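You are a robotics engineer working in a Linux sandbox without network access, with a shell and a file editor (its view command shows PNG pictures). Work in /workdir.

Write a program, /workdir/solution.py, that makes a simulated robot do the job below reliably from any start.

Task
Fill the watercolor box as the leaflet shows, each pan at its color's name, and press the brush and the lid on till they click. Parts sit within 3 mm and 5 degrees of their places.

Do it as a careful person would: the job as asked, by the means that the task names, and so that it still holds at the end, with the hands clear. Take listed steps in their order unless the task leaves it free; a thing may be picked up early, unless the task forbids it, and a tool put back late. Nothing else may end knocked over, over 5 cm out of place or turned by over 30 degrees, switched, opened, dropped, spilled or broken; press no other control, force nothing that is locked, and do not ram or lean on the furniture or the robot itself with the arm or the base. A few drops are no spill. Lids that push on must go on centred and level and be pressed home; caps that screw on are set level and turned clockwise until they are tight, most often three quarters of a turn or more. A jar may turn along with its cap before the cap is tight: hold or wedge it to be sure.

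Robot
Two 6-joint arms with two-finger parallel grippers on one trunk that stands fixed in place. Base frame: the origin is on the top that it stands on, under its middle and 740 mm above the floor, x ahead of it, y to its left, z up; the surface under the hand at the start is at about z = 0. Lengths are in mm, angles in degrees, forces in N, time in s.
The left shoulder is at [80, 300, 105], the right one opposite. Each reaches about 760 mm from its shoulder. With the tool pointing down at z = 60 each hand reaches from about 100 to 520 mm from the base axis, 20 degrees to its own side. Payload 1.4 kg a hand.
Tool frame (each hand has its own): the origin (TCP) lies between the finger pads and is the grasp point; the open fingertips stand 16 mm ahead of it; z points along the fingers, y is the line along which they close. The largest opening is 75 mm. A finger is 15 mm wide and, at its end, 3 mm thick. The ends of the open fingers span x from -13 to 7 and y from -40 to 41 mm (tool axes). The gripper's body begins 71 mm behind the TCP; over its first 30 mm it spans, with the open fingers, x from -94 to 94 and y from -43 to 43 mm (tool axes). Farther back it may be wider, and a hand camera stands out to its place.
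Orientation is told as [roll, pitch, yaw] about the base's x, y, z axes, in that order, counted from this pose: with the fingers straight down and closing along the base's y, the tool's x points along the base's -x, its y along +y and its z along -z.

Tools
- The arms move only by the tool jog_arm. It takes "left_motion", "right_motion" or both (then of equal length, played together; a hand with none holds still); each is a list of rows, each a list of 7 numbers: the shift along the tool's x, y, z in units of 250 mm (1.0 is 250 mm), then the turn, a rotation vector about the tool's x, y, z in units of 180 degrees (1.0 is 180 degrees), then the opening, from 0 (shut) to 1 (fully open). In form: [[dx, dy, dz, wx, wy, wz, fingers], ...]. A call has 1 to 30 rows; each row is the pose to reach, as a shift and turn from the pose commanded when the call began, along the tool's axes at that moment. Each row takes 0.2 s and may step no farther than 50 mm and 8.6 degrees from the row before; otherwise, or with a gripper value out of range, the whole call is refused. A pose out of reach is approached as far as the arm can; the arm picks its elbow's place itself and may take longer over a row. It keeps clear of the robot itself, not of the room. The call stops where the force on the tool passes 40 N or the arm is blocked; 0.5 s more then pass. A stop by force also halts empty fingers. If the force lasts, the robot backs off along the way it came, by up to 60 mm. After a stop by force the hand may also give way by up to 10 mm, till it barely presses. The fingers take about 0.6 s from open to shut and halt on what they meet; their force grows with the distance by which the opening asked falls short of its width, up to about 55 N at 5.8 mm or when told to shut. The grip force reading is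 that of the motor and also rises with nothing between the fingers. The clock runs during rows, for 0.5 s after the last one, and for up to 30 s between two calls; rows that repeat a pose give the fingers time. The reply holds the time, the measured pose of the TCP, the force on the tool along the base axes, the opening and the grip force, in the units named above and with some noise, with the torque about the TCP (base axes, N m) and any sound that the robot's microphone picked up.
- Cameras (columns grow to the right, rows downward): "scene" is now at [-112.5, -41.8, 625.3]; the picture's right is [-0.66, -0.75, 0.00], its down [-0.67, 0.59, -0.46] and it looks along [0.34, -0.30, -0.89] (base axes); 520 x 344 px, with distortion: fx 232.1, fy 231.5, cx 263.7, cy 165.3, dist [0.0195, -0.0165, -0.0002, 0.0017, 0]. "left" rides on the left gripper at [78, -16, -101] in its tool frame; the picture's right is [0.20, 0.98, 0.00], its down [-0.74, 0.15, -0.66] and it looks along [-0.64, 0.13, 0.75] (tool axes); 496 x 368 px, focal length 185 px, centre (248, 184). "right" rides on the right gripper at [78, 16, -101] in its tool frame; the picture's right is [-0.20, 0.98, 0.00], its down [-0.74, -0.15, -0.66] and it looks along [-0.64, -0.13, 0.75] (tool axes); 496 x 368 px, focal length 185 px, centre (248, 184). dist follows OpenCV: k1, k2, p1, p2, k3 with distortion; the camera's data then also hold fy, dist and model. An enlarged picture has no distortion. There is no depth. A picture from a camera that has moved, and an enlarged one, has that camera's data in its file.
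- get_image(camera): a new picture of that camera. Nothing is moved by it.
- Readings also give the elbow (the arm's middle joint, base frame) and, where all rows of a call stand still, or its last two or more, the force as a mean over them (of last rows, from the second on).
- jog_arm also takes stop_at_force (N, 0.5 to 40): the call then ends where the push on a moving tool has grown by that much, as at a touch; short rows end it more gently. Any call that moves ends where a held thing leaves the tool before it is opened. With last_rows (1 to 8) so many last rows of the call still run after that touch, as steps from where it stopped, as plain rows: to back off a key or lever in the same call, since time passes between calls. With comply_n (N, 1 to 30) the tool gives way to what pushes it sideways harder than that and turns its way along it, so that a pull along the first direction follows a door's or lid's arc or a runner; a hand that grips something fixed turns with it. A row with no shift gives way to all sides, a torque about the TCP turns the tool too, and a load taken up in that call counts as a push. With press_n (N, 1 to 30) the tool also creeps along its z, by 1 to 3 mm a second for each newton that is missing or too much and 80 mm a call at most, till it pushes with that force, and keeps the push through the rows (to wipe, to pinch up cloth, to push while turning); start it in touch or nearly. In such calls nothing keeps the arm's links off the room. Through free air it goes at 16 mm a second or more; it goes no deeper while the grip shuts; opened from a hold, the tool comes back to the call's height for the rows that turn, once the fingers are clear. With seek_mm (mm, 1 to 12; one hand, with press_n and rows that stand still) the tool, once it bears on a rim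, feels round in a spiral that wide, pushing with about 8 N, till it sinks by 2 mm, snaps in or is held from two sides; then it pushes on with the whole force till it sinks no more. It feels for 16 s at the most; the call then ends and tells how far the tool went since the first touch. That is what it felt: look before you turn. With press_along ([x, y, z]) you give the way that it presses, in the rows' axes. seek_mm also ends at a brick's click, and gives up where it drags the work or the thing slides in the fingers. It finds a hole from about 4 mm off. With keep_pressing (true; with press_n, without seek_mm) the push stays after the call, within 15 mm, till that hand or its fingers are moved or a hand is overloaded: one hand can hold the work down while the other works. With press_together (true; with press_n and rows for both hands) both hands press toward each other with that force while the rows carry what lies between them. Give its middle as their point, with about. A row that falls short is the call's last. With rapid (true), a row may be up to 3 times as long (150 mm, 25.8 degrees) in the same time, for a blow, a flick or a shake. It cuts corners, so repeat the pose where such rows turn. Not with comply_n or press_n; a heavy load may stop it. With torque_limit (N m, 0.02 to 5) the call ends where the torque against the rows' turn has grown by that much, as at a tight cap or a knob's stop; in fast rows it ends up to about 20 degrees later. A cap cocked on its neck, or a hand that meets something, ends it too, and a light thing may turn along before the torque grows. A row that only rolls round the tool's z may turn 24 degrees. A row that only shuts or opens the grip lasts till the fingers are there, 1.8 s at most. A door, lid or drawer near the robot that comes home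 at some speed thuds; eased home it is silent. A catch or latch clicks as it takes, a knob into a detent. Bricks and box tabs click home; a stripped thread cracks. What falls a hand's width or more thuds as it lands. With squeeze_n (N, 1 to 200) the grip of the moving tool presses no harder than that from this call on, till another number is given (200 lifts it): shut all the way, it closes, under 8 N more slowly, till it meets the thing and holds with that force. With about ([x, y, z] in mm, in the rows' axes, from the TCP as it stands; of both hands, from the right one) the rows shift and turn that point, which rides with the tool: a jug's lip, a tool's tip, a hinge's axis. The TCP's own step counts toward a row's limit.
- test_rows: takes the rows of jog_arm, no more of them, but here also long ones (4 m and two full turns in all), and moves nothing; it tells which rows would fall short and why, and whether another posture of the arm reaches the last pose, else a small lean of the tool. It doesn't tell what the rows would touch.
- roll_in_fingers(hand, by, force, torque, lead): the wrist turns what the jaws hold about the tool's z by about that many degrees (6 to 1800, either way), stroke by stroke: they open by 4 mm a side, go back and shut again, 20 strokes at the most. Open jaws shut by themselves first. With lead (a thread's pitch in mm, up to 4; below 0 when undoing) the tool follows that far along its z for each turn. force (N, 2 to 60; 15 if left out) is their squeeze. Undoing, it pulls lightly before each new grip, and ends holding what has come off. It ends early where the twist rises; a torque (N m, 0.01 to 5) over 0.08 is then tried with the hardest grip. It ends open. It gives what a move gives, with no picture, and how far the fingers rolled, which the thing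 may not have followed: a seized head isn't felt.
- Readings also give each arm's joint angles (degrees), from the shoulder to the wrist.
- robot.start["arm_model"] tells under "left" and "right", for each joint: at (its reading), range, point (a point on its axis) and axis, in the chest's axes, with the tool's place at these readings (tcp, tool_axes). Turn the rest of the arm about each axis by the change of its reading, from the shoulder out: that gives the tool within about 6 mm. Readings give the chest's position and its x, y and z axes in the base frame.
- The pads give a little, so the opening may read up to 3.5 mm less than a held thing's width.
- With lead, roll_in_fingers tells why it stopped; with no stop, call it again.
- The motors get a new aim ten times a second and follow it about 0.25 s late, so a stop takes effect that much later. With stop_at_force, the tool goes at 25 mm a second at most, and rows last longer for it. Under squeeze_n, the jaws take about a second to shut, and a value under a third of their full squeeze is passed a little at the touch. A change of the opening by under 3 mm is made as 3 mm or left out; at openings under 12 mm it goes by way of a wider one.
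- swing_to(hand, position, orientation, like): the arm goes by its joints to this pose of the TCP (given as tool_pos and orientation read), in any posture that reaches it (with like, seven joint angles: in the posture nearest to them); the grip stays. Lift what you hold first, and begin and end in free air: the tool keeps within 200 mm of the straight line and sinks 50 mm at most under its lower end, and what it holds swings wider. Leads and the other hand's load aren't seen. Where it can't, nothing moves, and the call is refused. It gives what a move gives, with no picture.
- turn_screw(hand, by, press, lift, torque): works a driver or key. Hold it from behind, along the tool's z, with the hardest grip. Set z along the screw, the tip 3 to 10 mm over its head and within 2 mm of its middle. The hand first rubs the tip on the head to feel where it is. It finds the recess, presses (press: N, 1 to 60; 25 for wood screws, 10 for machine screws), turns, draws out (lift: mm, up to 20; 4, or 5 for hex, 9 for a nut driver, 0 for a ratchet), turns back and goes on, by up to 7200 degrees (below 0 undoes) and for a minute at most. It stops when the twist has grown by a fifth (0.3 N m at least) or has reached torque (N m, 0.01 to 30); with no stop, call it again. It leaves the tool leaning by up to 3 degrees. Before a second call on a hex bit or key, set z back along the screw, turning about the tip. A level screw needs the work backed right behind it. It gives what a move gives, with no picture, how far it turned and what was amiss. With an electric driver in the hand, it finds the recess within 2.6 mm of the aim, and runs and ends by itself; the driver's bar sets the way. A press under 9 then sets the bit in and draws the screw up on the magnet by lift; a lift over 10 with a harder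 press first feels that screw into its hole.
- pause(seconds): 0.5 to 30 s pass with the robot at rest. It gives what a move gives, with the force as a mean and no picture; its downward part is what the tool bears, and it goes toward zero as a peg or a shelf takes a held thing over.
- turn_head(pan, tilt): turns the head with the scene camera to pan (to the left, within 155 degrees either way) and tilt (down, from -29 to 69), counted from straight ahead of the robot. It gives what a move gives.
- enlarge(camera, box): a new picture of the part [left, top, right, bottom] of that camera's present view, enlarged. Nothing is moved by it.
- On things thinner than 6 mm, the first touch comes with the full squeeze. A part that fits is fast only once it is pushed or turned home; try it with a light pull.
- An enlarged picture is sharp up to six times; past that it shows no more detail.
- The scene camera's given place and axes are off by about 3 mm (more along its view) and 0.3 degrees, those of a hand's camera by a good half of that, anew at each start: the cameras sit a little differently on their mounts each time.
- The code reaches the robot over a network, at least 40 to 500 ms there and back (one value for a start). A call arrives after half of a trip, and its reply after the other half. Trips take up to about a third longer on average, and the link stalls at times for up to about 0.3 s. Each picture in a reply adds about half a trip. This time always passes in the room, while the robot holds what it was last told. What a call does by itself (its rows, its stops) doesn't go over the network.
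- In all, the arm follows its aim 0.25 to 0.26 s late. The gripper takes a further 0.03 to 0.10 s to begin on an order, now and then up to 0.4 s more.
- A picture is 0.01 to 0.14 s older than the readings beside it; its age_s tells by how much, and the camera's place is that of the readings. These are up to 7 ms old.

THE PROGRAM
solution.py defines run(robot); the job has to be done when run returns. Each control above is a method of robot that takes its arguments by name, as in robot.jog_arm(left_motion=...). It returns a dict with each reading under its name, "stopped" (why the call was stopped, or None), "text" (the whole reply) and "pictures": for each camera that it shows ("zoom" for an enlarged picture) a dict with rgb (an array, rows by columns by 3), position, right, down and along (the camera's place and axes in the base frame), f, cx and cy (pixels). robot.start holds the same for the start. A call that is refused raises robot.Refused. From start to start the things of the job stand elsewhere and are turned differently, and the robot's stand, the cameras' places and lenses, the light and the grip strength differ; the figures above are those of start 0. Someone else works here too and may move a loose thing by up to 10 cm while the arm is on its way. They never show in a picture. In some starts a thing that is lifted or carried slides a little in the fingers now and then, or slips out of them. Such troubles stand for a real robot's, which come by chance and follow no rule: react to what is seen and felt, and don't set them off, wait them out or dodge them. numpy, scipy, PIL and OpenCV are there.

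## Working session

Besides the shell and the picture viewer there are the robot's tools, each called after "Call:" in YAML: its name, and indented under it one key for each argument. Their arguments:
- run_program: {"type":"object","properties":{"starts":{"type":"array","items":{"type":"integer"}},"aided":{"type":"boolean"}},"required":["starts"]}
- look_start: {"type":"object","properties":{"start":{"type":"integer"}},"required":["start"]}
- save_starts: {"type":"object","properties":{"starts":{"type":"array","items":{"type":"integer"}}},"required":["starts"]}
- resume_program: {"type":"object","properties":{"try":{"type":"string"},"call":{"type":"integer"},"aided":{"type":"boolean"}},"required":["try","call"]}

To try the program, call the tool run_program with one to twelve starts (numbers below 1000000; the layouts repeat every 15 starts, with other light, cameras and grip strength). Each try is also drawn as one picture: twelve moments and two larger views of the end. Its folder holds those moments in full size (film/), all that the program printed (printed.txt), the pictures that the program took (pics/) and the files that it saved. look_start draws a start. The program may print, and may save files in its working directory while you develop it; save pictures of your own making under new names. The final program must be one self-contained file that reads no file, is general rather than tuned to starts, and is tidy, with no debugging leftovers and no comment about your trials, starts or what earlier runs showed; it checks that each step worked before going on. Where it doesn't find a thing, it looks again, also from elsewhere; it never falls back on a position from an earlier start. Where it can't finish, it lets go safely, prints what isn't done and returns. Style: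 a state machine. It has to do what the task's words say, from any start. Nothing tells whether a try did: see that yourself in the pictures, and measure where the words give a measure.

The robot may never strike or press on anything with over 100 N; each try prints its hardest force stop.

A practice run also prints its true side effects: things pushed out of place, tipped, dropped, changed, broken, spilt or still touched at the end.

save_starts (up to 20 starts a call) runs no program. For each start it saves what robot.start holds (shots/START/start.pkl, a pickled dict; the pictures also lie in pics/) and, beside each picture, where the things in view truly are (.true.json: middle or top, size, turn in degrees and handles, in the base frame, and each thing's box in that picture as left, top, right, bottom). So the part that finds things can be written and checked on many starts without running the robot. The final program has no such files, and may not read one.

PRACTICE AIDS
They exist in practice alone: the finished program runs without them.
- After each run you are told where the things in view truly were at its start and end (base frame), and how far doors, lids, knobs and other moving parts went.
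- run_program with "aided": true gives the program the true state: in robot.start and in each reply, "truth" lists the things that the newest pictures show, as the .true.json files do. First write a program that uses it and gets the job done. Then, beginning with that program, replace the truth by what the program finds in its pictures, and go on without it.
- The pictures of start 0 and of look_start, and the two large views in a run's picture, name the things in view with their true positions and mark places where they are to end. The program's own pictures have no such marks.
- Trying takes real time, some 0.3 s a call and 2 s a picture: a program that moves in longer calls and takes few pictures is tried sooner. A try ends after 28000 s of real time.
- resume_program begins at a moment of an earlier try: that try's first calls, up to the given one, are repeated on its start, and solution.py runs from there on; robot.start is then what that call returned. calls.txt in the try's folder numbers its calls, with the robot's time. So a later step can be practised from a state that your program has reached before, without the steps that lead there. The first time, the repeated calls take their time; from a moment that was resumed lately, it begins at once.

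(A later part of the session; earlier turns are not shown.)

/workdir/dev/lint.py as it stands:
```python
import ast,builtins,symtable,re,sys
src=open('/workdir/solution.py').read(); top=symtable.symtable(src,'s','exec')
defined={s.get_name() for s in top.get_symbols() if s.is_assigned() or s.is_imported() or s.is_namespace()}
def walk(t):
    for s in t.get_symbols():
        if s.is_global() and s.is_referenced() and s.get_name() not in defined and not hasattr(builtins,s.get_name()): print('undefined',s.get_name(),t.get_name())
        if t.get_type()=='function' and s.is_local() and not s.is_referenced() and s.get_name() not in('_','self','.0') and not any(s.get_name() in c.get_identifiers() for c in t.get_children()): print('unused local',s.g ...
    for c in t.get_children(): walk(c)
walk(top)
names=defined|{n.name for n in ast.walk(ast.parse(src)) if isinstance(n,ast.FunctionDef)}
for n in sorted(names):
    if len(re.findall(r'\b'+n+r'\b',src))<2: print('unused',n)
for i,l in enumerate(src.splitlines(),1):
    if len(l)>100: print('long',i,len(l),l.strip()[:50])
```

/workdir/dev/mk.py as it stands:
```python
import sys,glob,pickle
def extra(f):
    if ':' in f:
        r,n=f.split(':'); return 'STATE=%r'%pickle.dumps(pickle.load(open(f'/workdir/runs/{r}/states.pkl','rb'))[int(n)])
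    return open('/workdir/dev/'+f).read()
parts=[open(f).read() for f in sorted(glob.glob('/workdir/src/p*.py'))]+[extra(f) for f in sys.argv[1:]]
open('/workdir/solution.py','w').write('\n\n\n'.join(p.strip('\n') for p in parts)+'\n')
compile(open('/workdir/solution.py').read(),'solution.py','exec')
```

```bash
cd /workdir; grep -n -B75 -A50 "dish: it does not go" runs/048_start97/log.txt | cut -c1-190
```

```text
358- 330   352   tray 0.71/0.92/1 [ 0.2 -1.1  0.3 -0.1 -0.1  0.2]
359- 331   352   astray 0.68/0.77/11 0.63 (326,-226,10.1|146) tilt 1 true [333.0, -228.0, 23.0] yaw -78.0 tilt 0 z [8.0, 38.0]
360- 331   352   seated 0.63 [ 0.4  0.4  1.6 -1.  -0.3 -0.1] [ 0.6 -0.  -0.2] true [333.0, -228.0, 23.0] yaw -78.0 tilt 0 z [8.0, 38.0]
361- 331   352 CHOOSE vial right
362- 331   352 PREPARE dish right
363- 331   352   plan right cost 6.3 seat dish w 44 lean 30 tip [ 0.   0.  10.8] spot None 
364- 331   352 REACH dish right
365- 332   358   go right True [ 66.  52.  45.  55.  -7. -10.]
366- 333   358   see True 0.98/1.00/2 (261,237,0.0|80) (261,238,0.0|80) true [267.0, 239.0, 9.0] yaw -10.0 tilt 0 z [0.0, 18.0]
367- 333   358 GRASP dish right
368- 337   363   load True 0.65/0.81/4 [-3.5 -0.2  3.1 -0.3  3.9  0.4] w 43.2
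369- 338   364 CARRY dish right
370- 339   368   go right True [ 20.  -7. 129.  33. -19. -30.]
371- 340   368   tray 0.60/0.63/1 [-0.6 -0.   0.1  0.1 -0.   0.2]
372- 341   368   load True 0.69/0.81/1 [-4.4 -0.3  4.6 -0.3  2.   0.5] w 43.2
373- 341   368   offset [-0.1 13.9 36.9 -2.3 -0.2 -0.3] F [1.4, 1.7, 1.1] [ 0.6  8.3 32.8]
374- 342   370 INSERT dish right
375- 344   371   tray 0.51/0.47/13 [-1.6  0.6 -0.2  0.3  0.1 -0.4]
376- 345   371   load True 0.75/0.81/1 [-4.2 -0.1  4.4 -0.3  2.1  0.5] w 43.2
377- 345   371   offset [ 1.   1.   8.7  0.  -0.1  0.8] F [0.1, 0.3, 1.9] [ 1.  -4.7  5.8]
378- 347   372   tray 0.52/0.48/13 [-1.4  0.2 -0.   0.1  0.1 -0.3]
379- 347   372   offset [-0.6 -0.2  7.6  0.2  0.   0.1] F [-3.5, -1.1, -0.4] [-0.7 -5.8  4.8]
380- 349   374   tray 0.50/0.49/13 [-0.1 -0.7  0.3  0.3  0.2 -0.2]
381- 349   374   offset [-1.2  0.1  8.2 -0.2  0.1 -0.4] F [2.6, 0.5, -0.4] [-0.7 -5.8  4.8]
382- 351   375   tray 0.52/0.48/13 [-0.9  0.2 -0.  -0.   0.2 -0.3]
383- 351   375   offset [ 0.2 -1.   8.5 -0.  -0.2  0.2] F [3.0, 0.3, -0.2] [ 0.7 -6.1  5.8]
384- 353   377   tray 0.60/0.41/1 [-0.8  1.2 -1.3  0.3  0.2 -0.2]
385- 354   377   load True 0.79/0.68/1 [-2.1 -0.   3.4 -0.2  0.8  0.5] w 43.2
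386- 354   377   offset [-0.3 -9.4  6.  -3.5 -0.1 -0.2] F [-6.9, -3.8, 17.7] [  0.2 -12.5   2.8]
387- 357   380   tray 0.63/0.44/1 [-1.6  0.4 -0.1  0.4  0.2 -0.3]
388- 358   380   load True 0.85/0.83/1 [-2.4 -0.1  3.6 -0.3  0.8  0.5] w 43.2
389- 358   380   offset [ 2.9  2.9  8.1 -3.3 -4.3  0.1] F [-1.3, 0.5, -1.4] [ 3.2 -0.8  3.8]
390- 360   381   tray 0.54/0.47/13 [-1.5  0.5 -0.1  0.1  0.2 -0.5]
391- 360   381   offset [ 1.8 -1.3 10.8 -4.2 -4.6  0.3] F [1.5, 0.1, 0.3] [ 1.8 -4.1  5.8]
392- 362   383   tray 0.51/0.47/13 [-0.5  0.  -0.2 -0.1  0.1 -0.3]
393- 362   383   offset [ 1.7 -2.1 12.1 -4.4 -4.6 -0.2] F [2.3, 0.7, 0.2] [ 1.5 -5.5  6.8]
394- 364   384   tray 0.55/0.47/13 [-0.8  0.5 -0.2 -0.   0.1 -0.3]
395- 364   384   offset [ 1.7 -2.  11.5 -4.6 -4.5 -0.2] F [0.2, -0.2, 0.4] [ 1.5 -5.5  6.8]
396- 366   388   tray 0.55/0.48/13 [ 0.3 -1.1 -1.   0.5  0.2 -0. ]
397- 367   388   load True 0.71/0.68/1 [-2.7 -0.2  3.9 -0.3  1.7  0.5] w 43.2
398- 367   388   offset [-0.4  4.3  2.9  0.8 -0.3  0.1] F [-6.3, -6.1, 13.4] [ 0.4 -0.3  0.8]
399- 370   391   tray 0.57/0.46/13 [-0.9 -1.   0.1 -0.   0.2 -0.2]
400- 371   391   load True 0.73/0.82/1 [-2.6 -0.1  3.7 -0.4  1.1  0.5] w 43.2
401- 371   391   offset [-1.6 -3.8 10.  -5.1  4.8  0.2] F [1.7, 0.4, 1.1] [-1.8 -7.8  4.8]
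402- 373   393   tray 0.57/0.46/13 [-0.9  0.3  0.   0.   0.1 -0.3]
403- 373   393   offset [-2.7 -4.7 12.1 -5.   4.9  0.1] F [-1.8, 0.1, -1.2] [-1.8 -7.8  6.8]
404- 375   394   tray 0.60/0.47/13 [-1.1  0.3  0.3  0.1  0.2 -0.2]
405- 375   394   offset [-2.2 -2.1 11.6 -4.6  4.4 -0.2] F [0.1, 0.3, -2.8] [-0.7 -5.8  6.8]
406- 377   398   tray 0.62/0.46/1 [-0.3 -0.4 -0.9  0.5  0.2 -0.1]
407- 378   398   load True 0.76/0.68/1 [-2.3 -0.1  3.7 -0.3  1.7  0.5] w 43.2
408- 378   398   offset [ 0.5  4.2  2.7  0.5 -0.1 -0.4] F [-8.1, -4.3, 13.0] [ 1.2  0.3 -0.2]
409- 381   401   tray 0.59/0.43/13 [-1.4 -0.1  0.  -0.1  0.2 -0.4]
410- 382   401   load True 0.82/0.83/1 [-2.4 -0.1  3.6 -0.2  0.8  0.4] w 43.2
411- 382   401   offset [ 2.8 -2.9  9.2 -4.8 -5.   0.3] F [4.6, 0.7, -1.1] [ 2.1 -6.4  4.8]
412- 384   403   tray 0.56/0.47/13 [-0.5  0.1  0.1 -0.   0.1 -0.3]
413- 384   403   offset [ 1.  -3.9 12.5 -5.1 -4.5 -0.1] F [0.7, 0.2, -1.8] [ 0.4 -7.5  7.8]
414- 386   404   tray 0.54/0.47/13 [-0.  -0.2 -0.1 -0.   0.1 -0.1]
415- 386   404   offset [ 1.  -2.2 12.  -4.7 -4.3 -0.2] F [2.4, -0.4, -0.9] [ 0.2 -5.3  6.8]
416- 388   405   tray 0.53/0.47/13 [-0.1 -0.3  0.2 -0.   0.2 -0.2]
417- 388   405   offset [ 2.2 -1.9 11.6 -4.5 -4.4  0.1] F [1.4, -0.1, -0.4] [ 2.4 -5.   6.8]
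418- 390   410   tray 0.55/0.48/13 [ 0.4 -0.9 -1.   0.6  0.2 -0. ]
419- 391   410   load True 0.73/0.68/1 [-2.6 -0.1  3.8 -0.3  1.7  0.5] w 43.2
420- 391   410   offset [-0.4  4.1  2.9  0.7 -0.1  0.2] F [-3.9, -5.2, 15.1] [ 0.4 -0.3  0.8]
421- 394   412   tray 0.58/0.47/13 [-0.  -1.6  0.   0.1  0.2 -0. ]
422- 395   412   load True 0.79/0.82/1 [-2.4 -0.1  3.6 -0.2  0.9  0.4] w 43.2
423- 395   412   offset [-2.7 -1.7  9.3 -4.6  4.2 -0.2] F [2.5, -0.4, -0.9] [-2.1 -5.5  4.8]
424- 397   414   tray 0.58/0.45/13 [-0.1 -0.3  0.1  0.   0.2 -0.1]
425- 397   414   offset [-0.7 -4.9 13.3 -5.2  4.5  0.1] F [1.6, 0.3, 0.2] [ 0.4 -7.5  7.8]
426- 399   415   tray 0.59/0.45/13 [-1.5  0.9  0.1 -0.   0.1 -0.5]
427- 399   415   offset [-0.9 -3.9 12.4 -4.7  4.6  0.3] F [-1.5, -0.1, -0.4] [-0.1 -6.6  7.8]
428- 401   417   tray 0.59/0.47/13 [-1.5  0.3 -0.3  0.2  0.1 -0.3]
429- 401   417   offset [-2.5 -1.6 11.8 -4.7  4.6 -0. ] F [-2.1, 0.1, -0.1] [-1.2 -5.   6.8]
430- 403   421   tray 0.56/0.49/13 [-0.3 -0.1 -1.2  0.5  0.2 -0.1]
431- 404   421   load True 0.79/0.68/1 [-2.5 -0.1  3.8 -0.3  1.7  0.5] w 43.2
432- 404   421   offset [ 0.5  4.5  2.8  1.  -0.3 -0.4] F [-7.8, -3.3, 16.7] [1.2 0.3 0.8]
433: 404   421 !! dish: it does not go into its pocket
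434- 404   421 RECOVER dish right
435- 404   421 REROUTE dish right
436- 405   424 CARRY dish right
437- 406   426   go right True [ 40.  -5. 127.  39. -24. -43.]
438- 407   426   load True 0.81/0.81/1 [-2.4  0.1  3.7 -0.3  1.8  0.6] w 43.2
439- 407   426   offset [  1.3 -13.6  36.7  -0.   -0.    0.1] F [-2.1, -1.1, -1.4] [116.7 -17.1  25.8]
440- 408   426   bare True
441- 409   428 SET_DOWN dish right
442- 413   431   see True 0.98/1.00/2 (240,-60,0.0|0) (242,-59,0.3|2) true [248.0, -58.0, 9.0] yaw 2.0 tilt 0 z [0.0, 18.0]
443- 413   431 CHOOSE dish right
444- 413   431 PREPARE dish right
445- 413   431   plan right cost 1.0 seat dish w 44 lean 0 tip [0. 0. 8.] spot None 
446- 413   431 REACH dish right
447- 414   435   go right True [44. 17. 99. 67. -0. 44.]
448- 415   435   see True 0.99/1.00/2 (242,-59,0.3|2) (242,-58,-0.0|2) true [248.0, -58.0, 9.0] yaw 2.0 tilt 0 z [0.0, 18.0]
449- 415   435 GRASP dish right
450- 419   440   load True 0.99/0.82/1 [-0.2 -0.   0.4 -0.1 -0.4 -0. ] w 43.2
451- 420   442 CARRY dish right
452- 421   444   go right True [ 31.  21.  92.  71.   0. -23.]
453- 422   444   tray 0.79/0.80/1 [-1.7  0.5  0.7 -0.1 -0.1  0. ]
454- 423   444   load True 0.84/0.82/1 [-0.3 -0.   0.5 -0.2 -0.2 -0.1] w 43.2
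455- 423   444   offset [ 2.  -1.1 40.2  0.1  0.2 -0.2] F [-1.5, 0.5, -1.5] [ 2.6  0.  40.8]
456- 424   446 INSERT dish right
457- 426   447   tray 0.76/0.66/1 [-1.5 -0.2  0.3 -0.  -0.1 -0. ]
458- 427   447   load True 0.95/0.82/1 [-0.4 -0.   0.5 -0.2 -0.1 -0.1] w 43.2
459- 427   447   offset [-0.2  1.5  6.9  0.1 -0.4 -0. ] F [0.8, 0.2, -0.3] [0.7 1.1 6.8]
460- 429   448   tray 0.75/0.66/1 [-0.8 -1.1  0.5 -0.  -0.   0.2]
461- 429   448   offset [-0.9  0.2  7.6 -0.1 -0.2 -0.2] F [-1.2, -0.3, -1.5] [-0.2  0.6  7.8]
462- 431   449   tray 0.76/0.67/1 [-0.3 -1.1  0.4  0.  -0.1  0.3]
463- 431   449   offset [-0.6 -1.   8.4 -0.   0.   0.2] F [-1.6, -2.4, 0.2] [-0.4 -0.8  8.8]
464- 433   450   tray 0.73/0.66/1 [-0.3 -1.5  0.6 -0.2 -0.1  0.2]
465- 433   450   offset [ 0.5  0.9  7.6  0.   0.1 -0.3] F [5.3, 2.8, 0.1] [0.7 1.1 7.8]
466- 435   452   tray 0.74/0.62/1 [-0.5 -1.6 -0.4 -0.  -0.1  0.3]
467- 436   452   load True 0.91/0.68/1 [-0.5  0.   0.6 -0.1 -0.1 -0.1] w 43.2
468- 436   452   offset [-0.1 -0.1  0.8 -0.2 -0.   0.2] F [-0.1, -0.2, 0.7] [ 0.4 -0.3 -0.2]
469- 436   452 RELEASE dish right
470- 438   456 CHECK dish right
471- 439   456   tray 0.80/0.84/1 [-0.3 -0.7  0.9 -0.1 -0.   0.3]
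472- 440   456   seated 1.00 [-0.2 -0.   0.1  0.3  0.1  0.2] [ 0.4 -0.3 -0.2] true [334.0, -150.0, 17.0] yaw 57.0 tilt 0 z [8.0, 26.0]
473- 440   456 CHOOSE dish right
474- 440   456 PREPARE cup right
475- 440   456   plan right cost 4.2 seat cup w 38 lean 30 tip [ 0.   0.  14.8] spot None 
476- 440   456 REACH cup right
477- 441   459   go right True [43. 47. 54. 52. -1. -0.]
478- 442   459   see True 0.90/1.00/2 (457,87,0.0|0) (457,89,-0.0|0) true [464.0, 87.0, 14.0] yaw 91.0 tilt 0 z [0.0, 28.0]
479- 442   459 GRASP cup right
480- 446   464   load True 0.82/0.79/1 [-0.7 -0.1 -0.7 -0.   0.9 -0. ] w 36.0
481- 447   465 CARRY cup right
482- 448   468   go right True [ 21. -22. 136.  38.  -3.  -3.]
483- 449   468   tray 0.55/0.75/13 [-1.1  0.9  0.5  0.1  0.3 -0.4]
```

```bash
cd /workdir/dev; cat v9.py; python3 v9.py 048_start97:dish:337:367
```

```text
from lib import *
ims=[]
for spec in sys.argv[1:]:
    run,kind,*calls=spec.split(':'); D=[d for d in data(run) if d[1]!='scene']
    for n in map(int,calls):
        i=[k for k,d in enumerate(D) if d[0]==n][0]; d=D[i]; v=unpack(d[2]); nxt=D[i+1]
        a=overlay(v,OUTLINES[kind],d[3]@d[5],1)
        if nxt[5] is not None:
            p,sh=edge_points(OUTLINES[kind],carry(inverse(d[3]@nxt[5]),v.camera[:3,3])); dots(a,v.show(carry(d[3]@nxt[5],p[sh])),(255,0,255),r=12)
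        cv2.putText(a,f'{run}@{n}',(3,14),0,.5,(0,255,255),1); ims.append(a)
sheet(ims,'a.png',3)
```

View /workdir/pics/a.png

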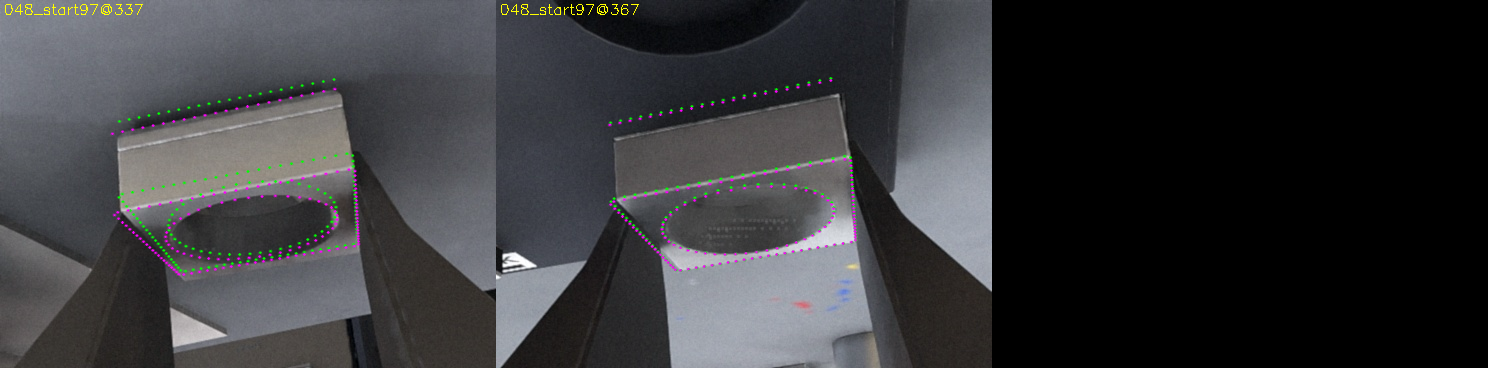

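```bash
cd /workdir; cp -r src src_048; cd dev; python3 mk.py; python3 lint.py | grep -v "unused local"; cd ..; wc solution.py; grep -n "open(\|pickle\|truth\|start 0\|TODO\|debug" solution.py; sed -n '/^def effort_at/,/^@dataclass/p' solution.py; sed -n '/    def choose/,/    # States: taking/p' solution.py
```

```text
unused __getattr__
  2456  14624 118172 solution.py
def effort_at(pose):
    """How hard it is for the hands to work in the tray at this pose."""
    return max(stretch_to(pose), 340) + apart(pose, BETWEEN_ARMS) / 2


def plan_to_draw_in(bench, working):
    """A plan that slides the tray to where the hands get at it with more ease; or None."""
    tray, plans = bench.tray, []
    spots = [spot for spot in bench.slides(tray) if effort_at(spot) < effort_at(tray.pose) - 55]
    spots = sorted(spots, key=effort_at)[:40:4]
    for arm in bench.arms:
        room = bench.room(arm, tray, other=PARKED)
        taking = grip_costs(room, "tray", tray.pose, 12, 1, tray.barred) + (arm is not working)
        room = bench.room(arm, tray, *bench.seated(), other=PARKED)
        for spot in spots:
            sliding = np.max([grip_costs(room, "tray", pose, 12, 1)
                              for pose in between(tray.pose, spot, 100)], 0)
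            plans.append(best_plan(arm, tray, taking, sliding, spot))
            plans[-1].cost += effort_at(spot) / 15
    return cheapest(plans)


def plan_to_clear(bench, working):
    """A plan that sets aside one of the parts that keep the tray from being drawn in; or None."""
    tray = bench.tray
    loose = [part for part in bench.parts if part.kind in POCKETS
             and not (part.done or part.lost) and part.moves + part.tries < 3]
    goals = [goal for goal in bench.slides(tray, *loose)
             if effort_at(goal) < effort_at(tray.pose) - 80]
    if not (loose and goals):
        return None
    blocking = ~np.array([gets_past(tray, goals, blocks_of(part.kind, part.pose))
                          for part in loose])
    best = np.argmin(30 * blocking.sum(0) + [effort_at(goal) for goal in goals])
    lane = [(pose, BLOCKS["tray"][0][1] + 12, 0) for pose in between(tray.pose, goals[best], 20)]
    for part in itertools.compress(loose, blocking[:, best]):
        plans = []
        for arm in bench.arms:
            room = bench.room(arm, part, other=PARKED)
            taking = (grip_costs(room, part.kind, part.pose, 12, 1, part.barred, holds)
                      + 2 * (arm is not working) + apart(goals[best], arm_base(arm.hand)) / 50)
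            plans += [best_plan(arm, part, taking, grip_costs(room, part.kind, spot, 12, 3), spot)
                      for spot in resting_places(bench, part, [arm], lane)]
        if cheapest(plans) is not None:
            return cheapest(plans)
    return None


@dataclass
    def choose(self):
        latched = self.bench.latched()
        for part in latched[self.bench.robot.catches:]:
            part.done = False  # its catch was heard to let go
        left = [part for part in self.bench.parts if not part.done]
        self.part = next((part for part in left
                          if part.tries < self.TRIES and part not in self.postponed), None)
        if self.part is None or self.part.kind == "lid" and len(left) > 1:
            self.part = next((part for part in left if part in self.postponed), None)
            return None if self.part is None or self.shoved else self.shove
        if self.bench.tray.lost:
            return self.find
        propped = self.bench.leaflet.pose[2, 3] > 15  # its foot lies on something
        if self.part.pose is None and not self.shoved and (propped or self.part.tries > 3):
            return self.shove
        return self.find if self.part.lost else self.prepare

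    def find(self):
        if not self.bench.find(self.bench.tray, self.part):
            self.part.missed.clear()
            self.part.tries += 2
            raise Trouble("it, or the tray, is nowhere to be seen")
        return self.prepare

    def prepare(self):
        """Choose the hand and the grip. A tray that lies awkwardly is drawn nearer first.

        If the lid will need the tray's place, that is done before the brush is in the way.
        """
        bench, tray, lid = self.bench, self.bench.tray, self.bench.parts[-1]
        self.plan = plan_to_seat(bench, self.part, self.arm)
        if (self.plan is None and self.part is lid and self.strokes < self.STROKES
                and plan_to_pull(bench, lid) is not None):
            return self.drag
        far = self.part is not lid and stretch_to(tray.pose) > 400
        awkward = far or self.plan is None
        if self.part.kind == "brush" and lid.pose is not None:
            awkward |= stretch_to(lid.pose) > 570
        if awkward and tray.tries + tray.moves < 7:
            drawing = plan_to_draw_in(bench, self.arm)
            if drawing is None and far and (self.plan is None or self.plan.cost > 12):
                drawing = plan_to_clear(bench, self.arm)
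            self.plan = drawing or self.plan
        if self.plan is None:
            self.postponed.add(self.part)
            close_by = gaps(self.part.middle, 0, blocks_of("leaflet", bench.leaflet.pose)) < 35
            return self.shove if close_by and not self.shoved else self.choose
        self.part, self.arm, taught = self.plan.thing, self.plan.arm, self.plan.arm.taught
        bench.take(self.arm)
        return self.reach if taught else self.choose

    # States: taking a thing
```

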